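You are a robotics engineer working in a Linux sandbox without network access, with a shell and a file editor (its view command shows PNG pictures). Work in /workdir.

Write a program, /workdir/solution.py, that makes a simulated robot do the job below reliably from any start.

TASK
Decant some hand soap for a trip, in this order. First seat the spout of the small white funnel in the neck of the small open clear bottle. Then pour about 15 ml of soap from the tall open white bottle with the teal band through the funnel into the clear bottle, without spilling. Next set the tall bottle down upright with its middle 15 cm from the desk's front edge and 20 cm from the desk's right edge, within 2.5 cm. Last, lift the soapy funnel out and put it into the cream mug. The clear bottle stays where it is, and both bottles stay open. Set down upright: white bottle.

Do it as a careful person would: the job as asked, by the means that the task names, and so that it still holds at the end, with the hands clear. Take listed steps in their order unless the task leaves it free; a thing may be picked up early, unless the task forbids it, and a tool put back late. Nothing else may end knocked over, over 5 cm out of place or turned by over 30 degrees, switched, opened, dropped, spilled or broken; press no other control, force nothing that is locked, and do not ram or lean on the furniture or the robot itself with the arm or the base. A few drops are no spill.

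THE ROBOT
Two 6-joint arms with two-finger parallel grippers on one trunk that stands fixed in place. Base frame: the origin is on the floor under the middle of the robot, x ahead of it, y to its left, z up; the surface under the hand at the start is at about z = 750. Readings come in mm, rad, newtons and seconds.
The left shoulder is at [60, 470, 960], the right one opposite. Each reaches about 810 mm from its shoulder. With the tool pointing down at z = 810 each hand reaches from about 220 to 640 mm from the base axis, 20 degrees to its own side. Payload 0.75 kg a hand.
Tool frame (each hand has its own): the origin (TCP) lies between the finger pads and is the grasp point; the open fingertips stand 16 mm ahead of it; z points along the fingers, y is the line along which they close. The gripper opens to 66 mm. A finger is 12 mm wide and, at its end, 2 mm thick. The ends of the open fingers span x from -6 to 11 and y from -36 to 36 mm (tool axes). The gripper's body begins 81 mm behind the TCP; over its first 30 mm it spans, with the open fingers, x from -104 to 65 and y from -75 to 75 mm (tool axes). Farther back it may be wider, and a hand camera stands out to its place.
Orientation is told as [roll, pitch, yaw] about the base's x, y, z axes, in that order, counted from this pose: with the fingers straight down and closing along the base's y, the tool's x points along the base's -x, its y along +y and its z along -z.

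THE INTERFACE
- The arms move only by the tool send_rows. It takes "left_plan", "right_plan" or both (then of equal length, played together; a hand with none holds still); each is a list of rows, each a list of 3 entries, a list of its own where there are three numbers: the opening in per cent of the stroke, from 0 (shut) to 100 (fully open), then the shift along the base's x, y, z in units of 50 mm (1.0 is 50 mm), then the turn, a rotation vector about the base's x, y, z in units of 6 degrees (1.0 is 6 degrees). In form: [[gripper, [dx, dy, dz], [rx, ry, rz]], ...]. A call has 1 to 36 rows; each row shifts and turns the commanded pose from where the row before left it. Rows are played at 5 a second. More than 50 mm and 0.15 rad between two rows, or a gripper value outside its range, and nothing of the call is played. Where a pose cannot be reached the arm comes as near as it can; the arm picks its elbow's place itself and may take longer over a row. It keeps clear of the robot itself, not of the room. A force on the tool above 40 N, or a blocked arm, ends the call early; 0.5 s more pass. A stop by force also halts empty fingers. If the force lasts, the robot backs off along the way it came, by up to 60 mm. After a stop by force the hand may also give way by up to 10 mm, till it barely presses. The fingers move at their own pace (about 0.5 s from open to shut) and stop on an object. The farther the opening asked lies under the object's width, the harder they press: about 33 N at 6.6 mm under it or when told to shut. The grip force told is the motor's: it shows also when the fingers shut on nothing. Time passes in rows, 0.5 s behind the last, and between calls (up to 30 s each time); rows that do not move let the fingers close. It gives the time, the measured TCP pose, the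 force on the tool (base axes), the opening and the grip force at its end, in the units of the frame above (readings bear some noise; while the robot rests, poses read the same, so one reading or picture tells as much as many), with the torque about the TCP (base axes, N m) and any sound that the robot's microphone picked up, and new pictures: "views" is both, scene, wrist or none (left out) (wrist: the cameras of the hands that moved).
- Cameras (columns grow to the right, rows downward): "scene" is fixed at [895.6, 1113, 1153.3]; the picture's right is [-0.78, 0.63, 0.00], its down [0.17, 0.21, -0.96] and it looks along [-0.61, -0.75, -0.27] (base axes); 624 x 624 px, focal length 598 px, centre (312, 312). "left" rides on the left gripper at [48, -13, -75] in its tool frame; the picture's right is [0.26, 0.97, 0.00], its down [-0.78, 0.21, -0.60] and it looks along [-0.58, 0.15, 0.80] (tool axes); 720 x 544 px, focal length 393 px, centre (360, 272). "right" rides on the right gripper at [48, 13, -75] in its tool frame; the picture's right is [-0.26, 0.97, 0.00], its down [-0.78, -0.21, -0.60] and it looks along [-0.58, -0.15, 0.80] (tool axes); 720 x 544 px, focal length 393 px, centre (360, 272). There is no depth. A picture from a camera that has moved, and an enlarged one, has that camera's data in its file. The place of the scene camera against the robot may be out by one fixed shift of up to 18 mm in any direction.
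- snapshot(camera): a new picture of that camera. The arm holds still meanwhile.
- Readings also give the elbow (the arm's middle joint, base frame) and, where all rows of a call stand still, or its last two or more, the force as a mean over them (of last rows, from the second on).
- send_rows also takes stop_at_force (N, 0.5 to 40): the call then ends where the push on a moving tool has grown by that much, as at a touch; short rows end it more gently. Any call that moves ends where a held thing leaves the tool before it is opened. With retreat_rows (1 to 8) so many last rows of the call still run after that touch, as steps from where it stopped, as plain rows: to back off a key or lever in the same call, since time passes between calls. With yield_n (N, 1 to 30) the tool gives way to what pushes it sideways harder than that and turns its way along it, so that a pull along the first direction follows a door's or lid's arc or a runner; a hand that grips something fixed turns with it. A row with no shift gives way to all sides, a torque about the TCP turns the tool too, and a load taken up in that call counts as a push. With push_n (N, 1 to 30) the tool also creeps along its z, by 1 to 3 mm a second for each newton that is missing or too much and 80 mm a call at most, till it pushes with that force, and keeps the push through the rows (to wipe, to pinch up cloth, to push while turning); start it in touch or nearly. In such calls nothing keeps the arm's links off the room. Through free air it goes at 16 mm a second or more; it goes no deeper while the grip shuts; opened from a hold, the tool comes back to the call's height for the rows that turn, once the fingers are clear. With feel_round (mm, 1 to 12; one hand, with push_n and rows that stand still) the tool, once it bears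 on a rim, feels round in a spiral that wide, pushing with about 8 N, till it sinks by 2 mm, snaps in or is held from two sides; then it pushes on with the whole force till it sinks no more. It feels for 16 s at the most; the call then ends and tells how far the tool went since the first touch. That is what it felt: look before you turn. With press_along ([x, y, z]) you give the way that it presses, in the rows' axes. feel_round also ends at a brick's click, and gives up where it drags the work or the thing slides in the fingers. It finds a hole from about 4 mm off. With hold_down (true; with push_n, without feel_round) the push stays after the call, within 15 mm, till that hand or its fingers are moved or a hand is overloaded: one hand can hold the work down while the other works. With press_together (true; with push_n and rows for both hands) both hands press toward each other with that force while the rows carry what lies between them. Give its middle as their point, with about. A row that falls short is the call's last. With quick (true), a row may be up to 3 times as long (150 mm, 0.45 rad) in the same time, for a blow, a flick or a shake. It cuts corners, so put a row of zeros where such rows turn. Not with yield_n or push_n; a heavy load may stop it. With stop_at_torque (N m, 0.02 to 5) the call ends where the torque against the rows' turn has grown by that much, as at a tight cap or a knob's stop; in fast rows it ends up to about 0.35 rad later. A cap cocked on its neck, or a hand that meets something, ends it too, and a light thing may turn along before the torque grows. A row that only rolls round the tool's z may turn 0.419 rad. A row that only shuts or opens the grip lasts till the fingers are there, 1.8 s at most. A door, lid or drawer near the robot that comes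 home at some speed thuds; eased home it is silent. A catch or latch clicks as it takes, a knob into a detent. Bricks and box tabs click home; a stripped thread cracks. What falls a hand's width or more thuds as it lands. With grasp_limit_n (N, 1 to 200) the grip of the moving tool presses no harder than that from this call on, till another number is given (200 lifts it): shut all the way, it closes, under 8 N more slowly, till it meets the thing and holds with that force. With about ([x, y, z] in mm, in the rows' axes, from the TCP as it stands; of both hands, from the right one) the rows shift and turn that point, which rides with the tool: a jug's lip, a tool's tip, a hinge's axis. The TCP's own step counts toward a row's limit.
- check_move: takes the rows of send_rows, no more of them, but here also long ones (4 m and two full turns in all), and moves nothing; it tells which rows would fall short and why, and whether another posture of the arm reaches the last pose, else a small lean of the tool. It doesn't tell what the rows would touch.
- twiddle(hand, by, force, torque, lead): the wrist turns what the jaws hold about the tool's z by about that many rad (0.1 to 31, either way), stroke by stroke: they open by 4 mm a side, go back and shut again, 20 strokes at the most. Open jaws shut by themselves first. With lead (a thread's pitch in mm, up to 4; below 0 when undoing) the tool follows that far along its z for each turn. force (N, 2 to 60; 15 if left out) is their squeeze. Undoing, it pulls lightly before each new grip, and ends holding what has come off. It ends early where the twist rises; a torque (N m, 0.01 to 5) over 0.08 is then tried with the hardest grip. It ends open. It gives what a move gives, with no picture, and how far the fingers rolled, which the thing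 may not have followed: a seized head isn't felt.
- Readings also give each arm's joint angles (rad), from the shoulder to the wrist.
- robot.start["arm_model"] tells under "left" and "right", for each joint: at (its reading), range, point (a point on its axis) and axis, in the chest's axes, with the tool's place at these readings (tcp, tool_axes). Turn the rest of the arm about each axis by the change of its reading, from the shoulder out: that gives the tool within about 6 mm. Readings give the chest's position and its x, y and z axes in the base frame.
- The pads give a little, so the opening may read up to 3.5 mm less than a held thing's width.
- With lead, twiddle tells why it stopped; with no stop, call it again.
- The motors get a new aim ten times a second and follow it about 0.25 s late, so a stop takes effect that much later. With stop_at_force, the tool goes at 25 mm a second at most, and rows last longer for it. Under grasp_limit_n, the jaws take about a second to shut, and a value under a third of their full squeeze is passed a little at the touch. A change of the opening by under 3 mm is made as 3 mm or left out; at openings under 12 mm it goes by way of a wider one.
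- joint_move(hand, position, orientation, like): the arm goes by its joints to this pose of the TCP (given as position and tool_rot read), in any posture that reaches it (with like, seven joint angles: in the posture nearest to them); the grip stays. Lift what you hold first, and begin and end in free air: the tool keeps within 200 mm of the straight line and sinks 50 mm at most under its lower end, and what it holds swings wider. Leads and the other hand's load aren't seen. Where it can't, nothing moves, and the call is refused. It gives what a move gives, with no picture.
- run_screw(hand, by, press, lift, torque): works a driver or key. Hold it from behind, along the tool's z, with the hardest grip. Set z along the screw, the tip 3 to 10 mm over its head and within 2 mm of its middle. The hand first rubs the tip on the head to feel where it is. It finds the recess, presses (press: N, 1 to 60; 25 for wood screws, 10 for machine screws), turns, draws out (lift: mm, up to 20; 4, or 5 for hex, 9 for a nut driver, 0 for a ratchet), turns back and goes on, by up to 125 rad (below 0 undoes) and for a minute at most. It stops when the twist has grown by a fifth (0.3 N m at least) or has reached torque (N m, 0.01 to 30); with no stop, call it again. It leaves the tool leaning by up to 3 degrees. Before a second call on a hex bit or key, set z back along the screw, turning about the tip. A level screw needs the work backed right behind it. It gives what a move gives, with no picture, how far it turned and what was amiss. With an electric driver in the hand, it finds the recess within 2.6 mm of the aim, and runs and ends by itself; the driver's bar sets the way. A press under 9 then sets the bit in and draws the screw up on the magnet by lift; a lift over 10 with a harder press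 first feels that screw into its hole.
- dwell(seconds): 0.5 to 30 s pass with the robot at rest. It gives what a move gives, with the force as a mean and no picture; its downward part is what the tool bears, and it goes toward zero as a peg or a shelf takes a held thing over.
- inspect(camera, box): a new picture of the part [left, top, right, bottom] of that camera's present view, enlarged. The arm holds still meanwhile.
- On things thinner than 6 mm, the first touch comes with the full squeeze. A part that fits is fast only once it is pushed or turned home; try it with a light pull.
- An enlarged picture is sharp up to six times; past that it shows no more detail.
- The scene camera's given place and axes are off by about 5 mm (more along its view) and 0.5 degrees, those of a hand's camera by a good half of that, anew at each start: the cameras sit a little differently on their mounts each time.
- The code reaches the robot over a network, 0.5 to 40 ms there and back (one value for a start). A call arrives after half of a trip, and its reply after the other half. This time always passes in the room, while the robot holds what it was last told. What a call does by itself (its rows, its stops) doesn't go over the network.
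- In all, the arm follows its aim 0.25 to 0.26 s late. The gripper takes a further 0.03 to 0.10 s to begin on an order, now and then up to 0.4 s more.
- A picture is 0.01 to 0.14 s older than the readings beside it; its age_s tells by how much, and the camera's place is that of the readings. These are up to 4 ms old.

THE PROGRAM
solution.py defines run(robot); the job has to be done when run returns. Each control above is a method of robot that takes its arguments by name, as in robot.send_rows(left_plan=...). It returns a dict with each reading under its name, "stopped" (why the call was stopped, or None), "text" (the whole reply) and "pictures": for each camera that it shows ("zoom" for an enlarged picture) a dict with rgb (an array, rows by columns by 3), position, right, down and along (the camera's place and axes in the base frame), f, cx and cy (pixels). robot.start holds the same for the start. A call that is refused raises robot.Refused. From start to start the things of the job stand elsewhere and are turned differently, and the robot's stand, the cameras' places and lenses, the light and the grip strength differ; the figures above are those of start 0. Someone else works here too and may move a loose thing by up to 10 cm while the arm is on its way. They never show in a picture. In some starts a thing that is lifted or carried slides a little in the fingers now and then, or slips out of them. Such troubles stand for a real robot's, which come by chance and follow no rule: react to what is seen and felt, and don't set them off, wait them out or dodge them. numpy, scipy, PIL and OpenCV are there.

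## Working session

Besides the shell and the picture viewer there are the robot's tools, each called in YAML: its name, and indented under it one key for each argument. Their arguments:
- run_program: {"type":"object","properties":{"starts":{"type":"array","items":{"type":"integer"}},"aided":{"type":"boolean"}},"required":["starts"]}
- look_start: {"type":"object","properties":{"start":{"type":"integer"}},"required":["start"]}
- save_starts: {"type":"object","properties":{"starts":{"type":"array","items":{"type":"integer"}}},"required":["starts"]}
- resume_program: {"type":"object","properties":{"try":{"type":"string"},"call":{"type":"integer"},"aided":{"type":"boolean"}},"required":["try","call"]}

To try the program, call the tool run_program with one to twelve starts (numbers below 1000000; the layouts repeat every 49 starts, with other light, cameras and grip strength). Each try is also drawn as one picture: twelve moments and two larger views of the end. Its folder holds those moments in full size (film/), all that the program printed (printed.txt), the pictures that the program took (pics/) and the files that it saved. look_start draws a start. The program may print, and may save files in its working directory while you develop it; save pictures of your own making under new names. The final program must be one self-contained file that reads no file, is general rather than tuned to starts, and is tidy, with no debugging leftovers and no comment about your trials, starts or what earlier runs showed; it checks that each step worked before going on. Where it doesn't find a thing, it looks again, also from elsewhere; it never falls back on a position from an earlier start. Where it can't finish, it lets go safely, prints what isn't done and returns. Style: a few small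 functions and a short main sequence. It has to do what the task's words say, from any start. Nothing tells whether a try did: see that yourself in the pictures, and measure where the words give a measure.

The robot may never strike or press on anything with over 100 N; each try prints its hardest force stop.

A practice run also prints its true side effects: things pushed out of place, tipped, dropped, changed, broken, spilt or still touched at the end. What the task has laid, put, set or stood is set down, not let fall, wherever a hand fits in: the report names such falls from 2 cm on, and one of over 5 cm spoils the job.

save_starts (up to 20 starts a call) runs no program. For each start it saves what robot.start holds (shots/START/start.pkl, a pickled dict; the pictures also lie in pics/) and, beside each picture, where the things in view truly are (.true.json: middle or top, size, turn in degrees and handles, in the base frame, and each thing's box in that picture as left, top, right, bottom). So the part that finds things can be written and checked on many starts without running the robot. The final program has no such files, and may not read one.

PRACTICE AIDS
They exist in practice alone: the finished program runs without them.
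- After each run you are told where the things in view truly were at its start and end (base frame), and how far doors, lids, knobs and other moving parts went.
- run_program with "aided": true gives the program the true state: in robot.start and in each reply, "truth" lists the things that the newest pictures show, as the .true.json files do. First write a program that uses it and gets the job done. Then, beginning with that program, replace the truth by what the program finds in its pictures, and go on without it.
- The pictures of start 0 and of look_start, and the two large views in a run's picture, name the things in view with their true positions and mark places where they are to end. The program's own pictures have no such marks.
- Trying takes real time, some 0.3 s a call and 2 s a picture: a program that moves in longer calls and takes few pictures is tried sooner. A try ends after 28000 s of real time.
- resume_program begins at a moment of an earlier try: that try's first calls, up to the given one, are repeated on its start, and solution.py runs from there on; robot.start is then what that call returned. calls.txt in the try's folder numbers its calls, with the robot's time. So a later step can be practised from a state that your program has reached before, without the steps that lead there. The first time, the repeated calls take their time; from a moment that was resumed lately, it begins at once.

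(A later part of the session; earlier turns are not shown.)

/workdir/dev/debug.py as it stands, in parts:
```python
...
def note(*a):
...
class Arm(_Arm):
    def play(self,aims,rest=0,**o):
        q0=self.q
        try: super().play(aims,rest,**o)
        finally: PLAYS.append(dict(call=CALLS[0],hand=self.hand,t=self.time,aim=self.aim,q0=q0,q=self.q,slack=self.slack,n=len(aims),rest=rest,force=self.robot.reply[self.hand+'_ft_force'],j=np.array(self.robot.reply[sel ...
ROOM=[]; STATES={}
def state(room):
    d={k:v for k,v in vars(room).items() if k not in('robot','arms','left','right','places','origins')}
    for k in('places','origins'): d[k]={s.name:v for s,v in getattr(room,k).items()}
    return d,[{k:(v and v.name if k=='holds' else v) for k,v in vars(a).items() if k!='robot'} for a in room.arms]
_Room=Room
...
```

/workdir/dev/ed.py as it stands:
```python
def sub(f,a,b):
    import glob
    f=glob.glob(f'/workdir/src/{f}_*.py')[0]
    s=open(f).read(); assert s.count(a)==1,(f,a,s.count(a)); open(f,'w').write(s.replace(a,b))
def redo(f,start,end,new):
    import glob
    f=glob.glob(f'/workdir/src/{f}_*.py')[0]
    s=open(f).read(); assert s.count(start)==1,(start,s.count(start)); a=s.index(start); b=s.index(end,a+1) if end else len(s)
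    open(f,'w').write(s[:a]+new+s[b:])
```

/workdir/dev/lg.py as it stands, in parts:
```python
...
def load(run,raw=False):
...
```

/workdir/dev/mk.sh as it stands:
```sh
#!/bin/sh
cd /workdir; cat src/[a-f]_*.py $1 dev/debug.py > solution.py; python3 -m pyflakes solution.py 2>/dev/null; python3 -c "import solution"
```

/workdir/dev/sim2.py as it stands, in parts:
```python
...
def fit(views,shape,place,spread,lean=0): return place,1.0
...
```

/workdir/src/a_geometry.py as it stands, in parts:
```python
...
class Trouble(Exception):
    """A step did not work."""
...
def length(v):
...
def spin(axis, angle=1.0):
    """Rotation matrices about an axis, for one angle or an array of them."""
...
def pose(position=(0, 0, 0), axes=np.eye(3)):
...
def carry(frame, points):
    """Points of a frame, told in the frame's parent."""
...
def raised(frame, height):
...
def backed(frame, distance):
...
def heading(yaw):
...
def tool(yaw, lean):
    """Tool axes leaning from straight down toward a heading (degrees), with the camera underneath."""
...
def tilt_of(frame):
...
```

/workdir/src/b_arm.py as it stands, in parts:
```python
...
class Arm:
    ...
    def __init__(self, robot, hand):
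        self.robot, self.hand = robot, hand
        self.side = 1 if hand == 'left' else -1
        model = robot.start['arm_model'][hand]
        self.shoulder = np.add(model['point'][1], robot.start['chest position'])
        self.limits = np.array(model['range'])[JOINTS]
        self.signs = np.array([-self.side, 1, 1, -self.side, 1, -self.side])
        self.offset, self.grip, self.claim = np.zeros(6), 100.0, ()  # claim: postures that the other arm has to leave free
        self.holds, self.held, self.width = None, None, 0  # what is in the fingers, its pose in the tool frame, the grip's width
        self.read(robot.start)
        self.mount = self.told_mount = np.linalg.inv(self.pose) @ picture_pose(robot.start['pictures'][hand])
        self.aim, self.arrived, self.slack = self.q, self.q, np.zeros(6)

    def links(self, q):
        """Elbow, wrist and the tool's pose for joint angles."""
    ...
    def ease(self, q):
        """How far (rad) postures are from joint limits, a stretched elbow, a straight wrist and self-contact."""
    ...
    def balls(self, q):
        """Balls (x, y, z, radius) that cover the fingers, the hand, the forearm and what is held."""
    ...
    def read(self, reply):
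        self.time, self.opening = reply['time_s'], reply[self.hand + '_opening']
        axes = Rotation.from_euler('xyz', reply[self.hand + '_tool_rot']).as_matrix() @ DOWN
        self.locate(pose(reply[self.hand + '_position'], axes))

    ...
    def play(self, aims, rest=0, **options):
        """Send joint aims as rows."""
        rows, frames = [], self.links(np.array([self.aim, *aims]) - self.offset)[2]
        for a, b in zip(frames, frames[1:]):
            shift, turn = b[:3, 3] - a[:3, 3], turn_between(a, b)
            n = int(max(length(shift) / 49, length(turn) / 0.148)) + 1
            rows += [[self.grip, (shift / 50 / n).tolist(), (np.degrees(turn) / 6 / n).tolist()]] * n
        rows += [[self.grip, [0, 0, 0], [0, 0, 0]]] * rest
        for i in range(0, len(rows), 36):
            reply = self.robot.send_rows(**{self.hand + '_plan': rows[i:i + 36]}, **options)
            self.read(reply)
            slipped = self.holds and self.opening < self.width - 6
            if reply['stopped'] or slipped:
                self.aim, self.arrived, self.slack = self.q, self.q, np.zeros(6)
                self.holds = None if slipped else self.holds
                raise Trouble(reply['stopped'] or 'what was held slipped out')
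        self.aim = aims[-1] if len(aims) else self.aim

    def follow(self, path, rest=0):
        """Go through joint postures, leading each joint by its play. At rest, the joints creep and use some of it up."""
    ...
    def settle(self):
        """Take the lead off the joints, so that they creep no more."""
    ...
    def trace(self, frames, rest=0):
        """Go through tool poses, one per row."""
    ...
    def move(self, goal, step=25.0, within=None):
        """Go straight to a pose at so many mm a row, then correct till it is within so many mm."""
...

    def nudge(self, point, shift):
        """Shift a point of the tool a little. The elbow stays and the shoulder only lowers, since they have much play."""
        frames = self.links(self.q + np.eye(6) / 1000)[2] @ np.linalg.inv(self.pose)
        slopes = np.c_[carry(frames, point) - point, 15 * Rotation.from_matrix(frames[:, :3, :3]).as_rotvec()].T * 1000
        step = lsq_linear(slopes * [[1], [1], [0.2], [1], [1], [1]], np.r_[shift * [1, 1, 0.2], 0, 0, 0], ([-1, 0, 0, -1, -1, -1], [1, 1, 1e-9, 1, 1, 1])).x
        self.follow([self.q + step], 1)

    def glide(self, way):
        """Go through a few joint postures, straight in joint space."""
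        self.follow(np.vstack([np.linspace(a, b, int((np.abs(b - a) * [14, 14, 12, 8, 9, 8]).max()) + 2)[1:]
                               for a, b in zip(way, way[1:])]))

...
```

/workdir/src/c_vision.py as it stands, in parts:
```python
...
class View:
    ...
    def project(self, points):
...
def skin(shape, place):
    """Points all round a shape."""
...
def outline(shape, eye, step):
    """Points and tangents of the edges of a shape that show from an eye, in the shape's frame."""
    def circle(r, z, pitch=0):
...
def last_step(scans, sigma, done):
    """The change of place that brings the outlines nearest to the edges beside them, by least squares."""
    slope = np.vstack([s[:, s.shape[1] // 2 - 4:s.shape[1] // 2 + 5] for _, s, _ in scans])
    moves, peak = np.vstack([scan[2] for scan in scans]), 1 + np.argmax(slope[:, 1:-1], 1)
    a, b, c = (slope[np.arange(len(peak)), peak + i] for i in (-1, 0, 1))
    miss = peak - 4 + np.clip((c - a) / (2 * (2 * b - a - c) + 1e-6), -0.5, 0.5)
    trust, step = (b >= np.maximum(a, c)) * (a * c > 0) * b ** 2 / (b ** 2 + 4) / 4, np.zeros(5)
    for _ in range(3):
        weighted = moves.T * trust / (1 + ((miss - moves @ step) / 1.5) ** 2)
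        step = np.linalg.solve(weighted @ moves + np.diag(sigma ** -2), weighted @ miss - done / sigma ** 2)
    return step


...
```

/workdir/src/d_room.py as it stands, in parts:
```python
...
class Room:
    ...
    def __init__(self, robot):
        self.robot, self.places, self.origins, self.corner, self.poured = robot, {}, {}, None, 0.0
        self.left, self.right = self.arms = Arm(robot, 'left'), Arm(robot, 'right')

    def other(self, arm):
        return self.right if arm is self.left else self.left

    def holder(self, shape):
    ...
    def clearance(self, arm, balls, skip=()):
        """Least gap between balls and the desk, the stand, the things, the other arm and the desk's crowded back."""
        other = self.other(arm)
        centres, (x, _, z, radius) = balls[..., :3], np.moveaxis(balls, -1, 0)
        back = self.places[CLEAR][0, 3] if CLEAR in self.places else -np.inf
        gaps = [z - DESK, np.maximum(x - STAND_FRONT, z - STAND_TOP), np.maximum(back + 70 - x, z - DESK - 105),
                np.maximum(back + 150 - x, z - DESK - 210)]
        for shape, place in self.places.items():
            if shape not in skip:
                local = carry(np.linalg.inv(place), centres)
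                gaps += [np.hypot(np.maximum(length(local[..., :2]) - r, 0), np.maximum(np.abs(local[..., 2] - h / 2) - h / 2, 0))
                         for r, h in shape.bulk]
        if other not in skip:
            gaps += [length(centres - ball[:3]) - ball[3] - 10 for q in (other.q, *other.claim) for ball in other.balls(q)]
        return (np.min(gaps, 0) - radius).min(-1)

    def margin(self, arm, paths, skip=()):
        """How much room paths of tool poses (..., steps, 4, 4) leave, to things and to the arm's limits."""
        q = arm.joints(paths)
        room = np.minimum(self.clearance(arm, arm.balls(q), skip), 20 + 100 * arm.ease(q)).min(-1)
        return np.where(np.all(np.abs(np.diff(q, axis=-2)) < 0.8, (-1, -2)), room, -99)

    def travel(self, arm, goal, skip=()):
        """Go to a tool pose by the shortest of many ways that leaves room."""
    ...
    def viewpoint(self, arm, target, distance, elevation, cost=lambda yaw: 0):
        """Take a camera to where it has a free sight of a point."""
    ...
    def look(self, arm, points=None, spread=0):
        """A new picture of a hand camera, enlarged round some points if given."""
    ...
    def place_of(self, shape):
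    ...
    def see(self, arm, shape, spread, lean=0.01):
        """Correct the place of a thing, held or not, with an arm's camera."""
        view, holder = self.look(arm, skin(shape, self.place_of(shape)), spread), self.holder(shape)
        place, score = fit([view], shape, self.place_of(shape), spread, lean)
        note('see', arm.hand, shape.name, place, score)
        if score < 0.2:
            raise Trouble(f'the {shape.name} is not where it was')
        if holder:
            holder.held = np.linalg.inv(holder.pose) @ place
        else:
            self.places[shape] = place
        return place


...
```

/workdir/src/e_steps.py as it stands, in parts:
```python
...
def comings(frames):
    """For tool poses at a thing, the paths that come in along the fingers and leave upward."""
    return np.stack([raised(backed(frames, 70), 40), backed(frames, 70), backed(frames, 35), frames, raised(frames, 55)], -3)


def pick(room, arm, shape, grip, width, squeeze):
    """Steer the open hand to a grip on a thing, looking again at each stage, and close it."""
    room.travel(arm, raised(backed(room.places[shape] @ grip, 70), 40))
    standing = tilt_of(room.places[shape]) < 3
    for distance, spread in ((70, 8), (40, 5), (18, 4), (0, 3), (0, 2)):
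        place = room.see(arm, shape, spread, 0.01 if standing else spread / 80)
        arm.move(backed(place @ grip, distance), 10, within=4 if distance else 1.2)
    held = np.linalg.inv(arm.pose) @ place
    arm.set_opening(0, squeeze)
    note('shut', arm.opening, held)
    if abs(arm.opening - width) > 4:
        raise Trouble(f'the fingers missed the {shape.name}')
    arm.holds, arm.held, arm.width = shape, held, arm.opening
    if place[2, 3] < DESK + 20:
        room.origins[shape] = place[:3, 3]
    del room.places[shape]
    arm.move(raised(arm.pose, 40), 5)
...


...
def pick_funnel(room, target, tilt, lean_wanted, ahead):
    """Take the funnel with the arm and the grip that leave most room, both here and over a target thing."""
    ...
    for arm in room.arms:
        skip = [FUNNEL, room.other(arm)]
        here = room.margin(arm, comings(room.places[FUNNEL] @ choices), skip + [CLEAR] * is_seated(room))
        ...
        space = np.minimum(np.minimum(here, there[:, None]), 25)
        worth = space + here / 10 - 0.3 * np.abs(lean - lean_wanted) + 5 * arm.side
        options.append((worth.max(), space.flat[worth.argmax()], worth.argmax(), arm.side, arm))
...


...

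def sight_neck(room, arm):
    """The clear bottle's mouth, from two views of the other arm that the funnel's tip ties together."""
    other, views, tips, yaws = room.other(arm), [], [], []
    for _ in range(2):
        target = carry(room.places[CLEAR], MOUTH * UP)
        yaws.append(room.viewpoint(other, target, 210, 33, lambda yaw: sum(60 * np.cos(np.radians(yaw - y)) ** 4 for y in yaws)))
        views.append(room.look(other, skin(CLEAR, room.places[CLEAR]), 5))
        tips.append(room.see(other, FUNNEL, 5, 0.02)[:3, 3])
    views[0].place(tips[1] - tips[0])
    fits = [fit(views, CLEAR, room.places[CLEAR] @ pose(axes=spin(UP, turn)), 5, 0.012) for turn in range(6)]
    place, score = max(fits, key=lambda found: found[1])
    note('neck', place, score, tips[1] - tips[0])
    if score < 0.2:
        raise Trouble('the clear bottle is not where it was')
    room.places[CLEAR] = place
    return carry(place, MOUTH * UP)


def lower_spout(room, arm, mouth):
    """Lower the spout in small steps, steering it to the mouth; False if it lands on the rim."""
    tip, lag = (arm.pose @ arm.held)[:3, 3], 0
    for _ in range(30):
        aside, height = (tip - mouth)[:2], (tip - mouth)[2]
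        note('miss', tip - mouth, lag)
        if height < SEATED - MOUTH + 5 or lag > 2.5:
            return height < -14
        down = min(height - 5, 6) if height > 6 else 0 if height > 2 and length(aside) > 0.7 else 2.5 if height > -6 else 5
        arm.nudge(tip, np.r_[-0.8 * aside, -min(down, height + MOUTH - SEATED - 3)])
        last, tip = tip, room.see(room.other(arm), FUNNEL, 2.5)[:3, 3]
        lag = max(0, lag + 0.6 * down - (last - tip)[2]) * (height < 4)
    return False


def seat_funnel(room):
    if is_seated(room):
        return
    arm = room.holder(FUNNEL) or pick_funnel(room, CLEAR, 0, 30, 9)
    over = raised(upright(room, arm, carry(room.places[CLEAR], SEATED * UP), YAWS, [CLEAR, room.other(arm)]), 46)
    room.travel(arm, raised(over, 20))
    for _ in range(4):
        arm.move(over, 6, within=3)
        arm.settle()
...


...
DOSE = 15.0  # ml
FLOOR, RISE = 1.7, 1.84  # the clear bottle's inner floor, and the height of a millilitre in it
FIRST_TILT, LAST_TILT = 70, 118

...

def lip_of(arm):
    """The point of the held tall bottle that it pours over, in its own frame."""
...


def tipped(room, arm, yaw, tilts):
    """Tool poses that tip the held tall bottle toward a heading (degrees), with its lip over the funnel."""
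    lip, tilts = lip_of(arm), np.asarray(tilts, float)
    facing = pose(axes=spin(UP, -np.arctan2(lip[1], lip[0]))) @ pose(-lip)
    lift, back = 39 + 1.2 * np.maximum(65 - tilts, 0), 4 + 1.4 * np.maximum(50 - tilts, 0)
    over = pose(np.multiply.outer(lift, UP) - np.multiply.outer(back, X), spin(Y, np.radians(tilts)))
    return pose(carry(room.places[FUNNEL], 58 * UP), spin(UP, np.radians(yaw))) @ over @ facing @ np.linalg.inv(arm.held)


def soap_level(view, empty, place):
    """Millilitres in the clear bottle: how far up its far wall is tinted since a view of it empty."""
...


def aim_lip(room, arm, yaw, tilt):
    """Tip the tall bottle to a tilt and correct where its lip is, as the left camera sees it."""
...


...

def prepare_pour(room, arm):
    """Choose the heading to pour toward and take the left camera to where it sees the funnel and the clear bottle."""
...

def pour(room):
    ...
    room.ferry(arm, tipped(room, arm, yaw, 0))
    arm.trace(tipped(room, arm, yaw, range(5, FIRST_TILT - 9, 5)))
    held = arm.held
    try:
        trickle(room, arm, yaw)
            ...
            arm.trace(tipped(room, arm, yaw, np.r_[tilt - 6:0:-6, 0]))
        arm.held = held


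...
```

View /workdir/dev/m.png

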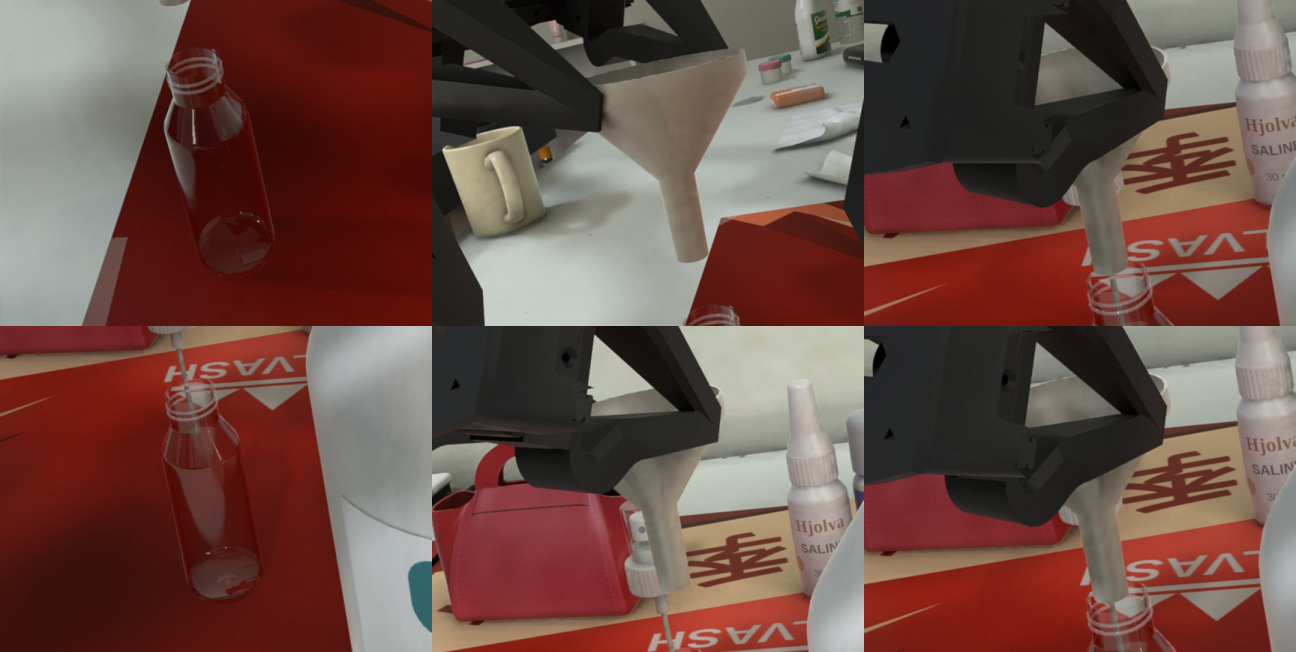

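```bash
cd /workdir; PYTHONPATH=dev python3 - <<'E'
from ed import *
# both arms are read from each reply
sub('b',"""            self.read(reply)
            slipped""","""            self.read(reply)
            self.other.read(reply)
            slipped""")
sub('b',"self.robot, self.hand = robot, hand\n","self.robot, self.hand, self.other = robot, hand, None\n")
sub('b',"        self.time, self.opening = reply['time_s'], reply[self.hand + '_opening']\n","        self.opening = reply[self.hand + '_opening']\n")
redo('b',"    def nudge(","    def glide(",'''    def nudge(self, point, shift):
        """Shift a point of the tool a little: by the wrist, with the shoulder going one way only and the elbow still."""
        frames = self.links(self.q + np.eye(6) / 1000)[2] @ np.linalg.inv(self.pose)
        slopes = np.c_[carry(frames, point) - point, Rotation.from_matrix(frames[:, :3, :3]).as_rotvec()].T * 1000
        weight, up = np.array([1, 1, 0.2, 10, 10, 10]), float(shift[2] > 0)
        bounds = [-1, -up, 0, -1, -1, -1], [1, 1 - up, 1e-9, 1, 1, 1]
        step = lsq_linear(slopes * weight[:, None], np.r_[shift, 0, 0, 0] * weight, bounds).x
        self.follow(self.q + np.outer([0.5, 1], step), 1)

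''')
sub('d',"""        self.left, self.right = self.arms = Arm(robot, 'left'), Arm(robot, 'right')

    def other(self, arm):
        return self.right if arm is self.left else self.left
""","""        self.left, self.right = self.arms = Arm(robot, 'left'), Arm(robot, 'right')
        self.right.other, self.left.other = self.arms
""")
sub('d',"        other = self.other(arm)\n        centres,","        other = arm.other\n        centres,")
sub('d',"room = np.minimum(self.clearance(arm, arm.balls(q), skip), 20 + 100 * arm.ease(q)).min(-1)",
 "comfort = np.fmin(20 + 100 * arm.ease(q), 27 * q[..., 2] - 7)  # a stretched arm is unsteady\n        room = np.minimum(self.clearance(arm, arm.balls(q), skip), comfort).min(-1)")
import re
s=open('src/e_steps.py').read().replace('room.other(arm)','arm.other'); open('src/e_steps.py','w').write(s)
sub('e',"raised(backed(frames, 70), 40), backed","raised(backed(frames, 70), 15), backed")
sub('e',"room.travel(arm, raised(backed(room.places[shape] @ grip, 70), 40))","room.travel(arm, comings(room.places[shape] @ grip)[0])")
sub('e',"pick_funnel(room, CLEAR, 0, 30, 9)","pick_funnel(room, CLEAR, 0, 45, 9)")
sub('e',"- 0.3 * np.abs(lean - lean_wanted) + 5 * arm.side","- 0.15 * np.abs(lean - lean_wanted) + 2 * arm.side")
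redo('e',"def sight_neck","def seat_funnel",'''def sight_neck(room, arm):
    """The clear bottle's mouth, from two views of the other arm that the funnel's tip ties together."""
    other, views, errors, wanted = arm.other, [], [], 0
    for _ in range(2):
        yaw = room.viewpoint(other, carry(room.places[CLEAR], MOUTH * UP), 210, 33, lambda yaw: abs(yaw - wanted) / 3)
        wanted = yaw + 90 * arm.side
        views.append(room.look(other, skin(CLEAR, room.places[CLEAR]), 5))
        room.see(other, FUNNEL, 5, 0.02)
        errors.append(arm.pose[:3, :3] @ arm.held[:3, 3])
    views[0].place(errors[1] - errors[0])
    fits = [fit(views, CLEAR, room.places[CLEAR] @ pose(axes=spin(UP, turn)), 5, 0.012) for turn in range(6)]
    place, score = max(fits, key=lambda found: found[1])
    if score < 0.2:
        raise Trouble('the clear bottle is not where it was')
    room.places[CLEAR] = place
    note('neck', place, score, errors[1] - errors[0])
    return carry(place, MOUTH * UP)


def lower_spout(room, arm, mouth):
    """Steer the spout over the mouth and dip it in; where it lands on the rim, lift it and try again."""
    tip, dip = room.place_of(FUNNEL)[:3, 3], 0
    for _ in range(22):
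        aside, height = (tip - mouth)[:2], (tip - mouth)[2]
        note('miss', tip - mouth, dip)
        if height < -17:
            return True
        if height < -3:
            down, dip = min(height + 21, 7), 0
        elif dip:
            down, dip, aside = -dip, 0, 0 * aside
        elif height < 6 and length(aside) < 0.9:
            down = dip = height + 7
        else:
            down = 0 if 1.5 < height < 4 else min(height - 4, 7)
        arm.nudge(tip, np.r_[-0.65 * aside, -down])
        last, tip = tip, room.see(arm.other, FUNNEL, 2.5)[:3, 3]
        if height < -3 and last[2] - tip[2] < 1:
            break
    return False


''')
sub('e',"    for _ in range(4):\n        arm.move(over, 6","    for _ in range(3):\n        arm.move(over, 6")
redo('e',"def tipped","def soap_level",'''def tipped(room, arm, yaw, tilts):
    """Tool poses that tip the held tall bottle toward a heading (degrees); at the end only the wrist rolls."""
    lip, tilts = lip_of(arm), np.asarray(tilts, float)
    facing = pose(axes=spin(UP, -np.arctan2(lip[1], lip[0]))) @ pose(-lip)
    level = pose(carry(room.places[FUNNEL], 58 * UP) + 38 * UP - 3 * heading(yaw), spin(UP, np.radians(yaw)) @ spin(Y, np.pi / 2))
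    away = np.multiply.outer(np.maximum(60 - tilts, 0), 0.9 * UP - 1.3 * heading(yaw))
    return pose(away) @ rolled(level @ facing @ np.linalg.inv(arm.held), tilts - 90)


''')
sub('e',"def lip_of",'''def rolled(frame, degrees):
    return frame @ pose(axes=spin(-UP, np.radians(degrees)))


def lip_of''')
redo('e',"def aim_lip","def prepare_pour",'''def aim_lip(room, arm, wanted, within):
    """Bring the lip of the tall bottle to where a tool pose should have it, as the left camera sees it; True if it moved."""
    view = room.look(room.left, skin(FUNNEL, raised(room.places[FUNNEL], 60)), 10)
    place, score = fit([view], TALL, room.place_of(TALL), 6, 0.05)
    shift = carry(wanted @ arm.held, lip_of(arm)) - carry(place, lip_of(arm))
    note('lip', carry(place, lip_of(arm)) - carry(room.places[FUNNEL], 58 * UP), shift, tilt_of(place), score)
    if score < 0.2:
        raise Trouble('the lip of the tall bottle does not show')
    if length(shift) > within:
        arm.move(pose(shift) @ arm.pose, 3)
        arm.settle()
    return length(shift) > within


def trickle(room, arm, yaw):
    """Dip the tall bottle again and again, farther or less far by what came, till the clear bottle holds the dose."""
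    bottle, tilt, step = skin(CLEAR, room.places[CLEAR]), FIRST_TILT, 0
    for _ in range(2):
        aim_lip(room, arm, tipped(room, arm, yaw, tilt), 2.5)
    empty = room.look(room.left, bottle)
    while room.poured < DOSE - 1:
        if tilt > LAST_TILT:
            raise Trouble('no more soap comes')
        if aim_lip(room, arm, tipped(room, arm, yaw, tilt), 7):
            step = -1
        arm.trace(rolled(arm.pose, step + np.array([3, 6, 6, 6, 6, 3, 0])), rest=29)
        tilt, view = tilt + step, room.look(room.left, bottle)
        before, room.poured = room.poured, soap_level(view, empty, room.places[CLEAR])
        came, wanted = max(room.poured - before, 0), np.clip(DOSE - room.poured, 0, 4)
        note('dip', tilt, came, room.poured)
        if room.poured < 0.4:
            empty, step = view, 1.5
        else:
            step = min(0.9 * (np.sqrt(wanted) - np.sqrt(came)), 0.7) + 0.06 * came


''')
sub('e',"FIRST_TILT, LAST_TILT = 70, 118","FIRST_TILT, LAST_TILT = 65, 112")
sub('e',"range(5, FIRST_TILT - 9, 5)))\n    held = arm.held\n","range(5, FIRST_TILT + 1, 5)))\n    arm.settle()\n")
sub('e',"        arm.held = held\n","")
sub('d',"""        place, score = fit([view], shape, self.place_of(shape), spread, lean)
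        note('see', arm.hand, shape.name, place, score)
        if score < 0.2:
""","""        place, score = fit([view], shape, self.place_of(shape), spread, lean)
        if score < 0.25:
            place, score = max((place, score), fit([view], shape, self.place_of(shape), 2 * spread, 3 * lean), key=lambda found: found[1])
        note('see', arm.hand, shape.name, place, score)
        if score < 0.15:
""")
s=open('dev/debug.py').read().replace("t=self.time,","t=self.robot.reply['time_s'],").replace("if k!='robot'}","if k not in('robot','other')}"); open('dev/debug.py','w').write(s)
E
sh dev/mk.sh; cat > dev/p23.py <<'E'
exec(open('/workdir/dev/lg.py').read())
s,arms,V=load('032_start3')
for v in V:
    if v.call in (145,220,224,228):
        g=v.tool@v.l['held']
        for sp,ln in((3,.04),(6,.12),(4,.08),(3,.12)):
            p,sc=fit([v],TALL,g,sp,ln); print(v.call,sp,ln,carry(p,90*UP).round(1),(100*p[:2,2]).round(1),round(sc,2),'guess',carry(g,90*UP).round(1))
E
python3 dev/p23.py; sed -i 's/^def soap_level.*/def soap_level(view,empty,place): return R[0].poured+(3 if (R[0].right.pose@R[0].right.held)[2,2]<.1 else 0)/' dev/sim2.py; cd dev; python3 sim2.py 0 3 8 12 15 21
```

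```text
145 3 0.04 [427.3 -89.4 880.6] [-2.5 -1.6] 0.32 guess [426.6 -88.4 881.3]
145 6 0.12 [427.4 -90.2 881. ] [-1.9 -0.5] 0.3 guess [426.6 -88.4 881.3]
145 4 0.08 [427.4 -89.3 880.7] [-2.4 -1.6] 0.32 guess [426.6 -88.4 881.3]
145 3 0.12 [427.6 -89.7 880.6] [-2.8 -1.2] 0.27 guess [426.6 -88.4 881.3]
220 3 0.04 [ 338.6 -149.7  893.6] [-0.5 -1.3] 0.02 guess [ 339.  -150.4  894.3]
220 6 0.12 [ 341.1 -150.   892.4] [-3.1 -1.2] 0.03 guess [ 339.  -150.4  894.3]
220 4 0.08 [ 340.  -149.5  895.7] [-2.4 -1.1] 0.02 guess [ 339.  -150.4  894.3]
220 3 0.12 [ 339.1 -150.   894.4] [-1.6 -1.3] 0.03 guess [ 339.  -150.4  894.3]
224 3 0.04 [427.5 -89.5 875.1] [-1.4  0.7] 0.08 guess [426.7 -90.8 874.4]
224 6 0.12 [431.4 -90.2 873.4] [-4.3  0.4] 0.07 guess [426.7 -90.8 874.4]
224 4 0.08 [428.  -88.5 874. ] [-1.1 -1.2] 0.04 guess [426.7 -90.8 874.4]
224 3 0.12 [427.  -91.6 874.5] [-0.5  1.3] 0.05 guess [426.7 -90.8 874.4]
228 3 0.04 [430.6 -86.5 887.4] [-0.7 -1.5] 0.05 guess [430.2 -87.9 887.1]
228 6 0.12 [432.3 -85.4 887.3] [-1.7 -1.3] 0.07 guess [430.2 -87.9 887.1]
228 4 0.08 [428.7 -86.2 886.8] [ 1.5 -1.4] 0.04 guess [430.2 -87.9 887.1]
228 3 0.12 [430.  -85.2 886.4] [-0.4 -2.3] 0.04 guess [430.2 -87.9 887.1]
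0 funnel  l 20 50 16|v r 0 33 304|v r 100 33 252|tall gr 10 25|plan po 90 24|v l -80 28 276|funnel  l 40 70 24|plan mu -20 50 20 20
3 funnel  l 30 30 12|v r 0 33 252|v r 90 33 252|tall gr 10 25|plan po 90 24|v l -90 28 230|funnel  l 50 45 25|plan mu -50 25 20 20
8 funnel  r 30 45 25|v l -60 33 304|v l -90 28 252|tall gr 10 25|plan po 90 25|v l -80 28 276|funnel  l 10 70 25|plan mu -60 50 20 20
12 funnel  l -100 70 18|v r 20 28 304|v r 110 33 210|tall gr 10 25|plan po 90 25|v l -80 28 276|funnel  l -100 70 19|plan mu -80 50 20 20
15 funnel  r 90 45 25|v l -40 28 304|v l -100 28 210|tall gr 10 25|plan po 90 25|v l -90 33 276|funnel  l 40 45 25|plan mu -50 25 20 20
21 funnel  r 50 30 16|v l -40 28 304|v l -70 28 304|tall gr 10 25|plan po 90 25|v l -70 33 334|funnel  r 40 70 23|plan mu 70 50 20 15<string>:179: UserWarning: Gimbal lock detected. Setting third angle to zero since it is not possible to uniquely determine all angles.
```

```bash
cd /workdir; cat > dev/p23.py <<'E'
exec(open('/workdir/dev/lg.py').read())
s,arms,V=load('032_start3'); ims=[]
for v in V:
    if v.call in (145,220):
        g=v.tool@v.l['held']
        best=max((fit([v],TALL,g@pose([0,0,180])@pose([0,dy,dz],spin(X,t))@pose([0,0,-180]),3,.04) for dz in(-8,-4,0) for dy in(-3,3) for t in(-.1,0,.1)),key=lambda f:f[1])
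        print(v.call,'held now',(np.linalg.inv(g)@best[0]@pose([0,0,171.5])).round(2)[:3,2:].T,best[1])
        im=np.clip(v.light[:,:,::-1]*1.5,0,255).astype(np.uint8).copy()
        for p,c in((g,(0,0,255)),(best[0],(0,255,0))):
            pts,_=outline(TALL,carry(np.linalg.inv(p),v.eye),1)
            for x,y in v.project(carry(p,pts)): cv2.circle(im,(int(x),int(y)),1,c,-1)
        ims.append(im[::-1,::-1])
P=pickle.load(open('runs/032_start3/plays.pkl','rb')); print([(p['call'],p['opening']) for p in P if p['hand']=='right' and 140<p['call']<222])
row=[np.clip(v.light[::-1,::-1,::-1]*1.7,0,255).astype(np.uint8)[20:300,200:560] for v in V if v.call in(170,174,178,214)]
cv2.imwrite('dev/m.png',np.vstack([np.hstack(ims),np.hstack(row)]))
E
python3 dev/p23.py
```

```text
145 held now [[  0.    0.1   1. ]
 [ -0.1   3.6 167.7]] 0.26538408
220 held now [[  0.   -0.1   1. ]
 [  0.3  -0.8 161.8]] 0.1890921
[(141, 65.9), (142, 27.6), (143, 27.6), (144, 27.6), (150, 27.6), (151, 27.2), (153, 27.2), (155, 27.2), (157, 27.2), (159, 27.2), (161, 27.2), (163, 27.2), (165, 27.2), (167, 27.2), (169, 27.2), (171, 27.2), (173, 27.2), (175, 27.6), (177, 27.6), (179, 27.6), (181, 27.6), (183, 27.6), (185, 27.6), (187, 27.6), (189, 27.6), (191, 27.6), (193, 27.6), (195, 27.6), (197, 27.6), (199, 27.6), (201, 27.6), (203, 27.6), (205, 27.6), (207, 27.6), (209, 27.6), (211, 27.6), (213, 27.6), (215, 27.6), (217, 27.6), (219, 27.4)]
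```

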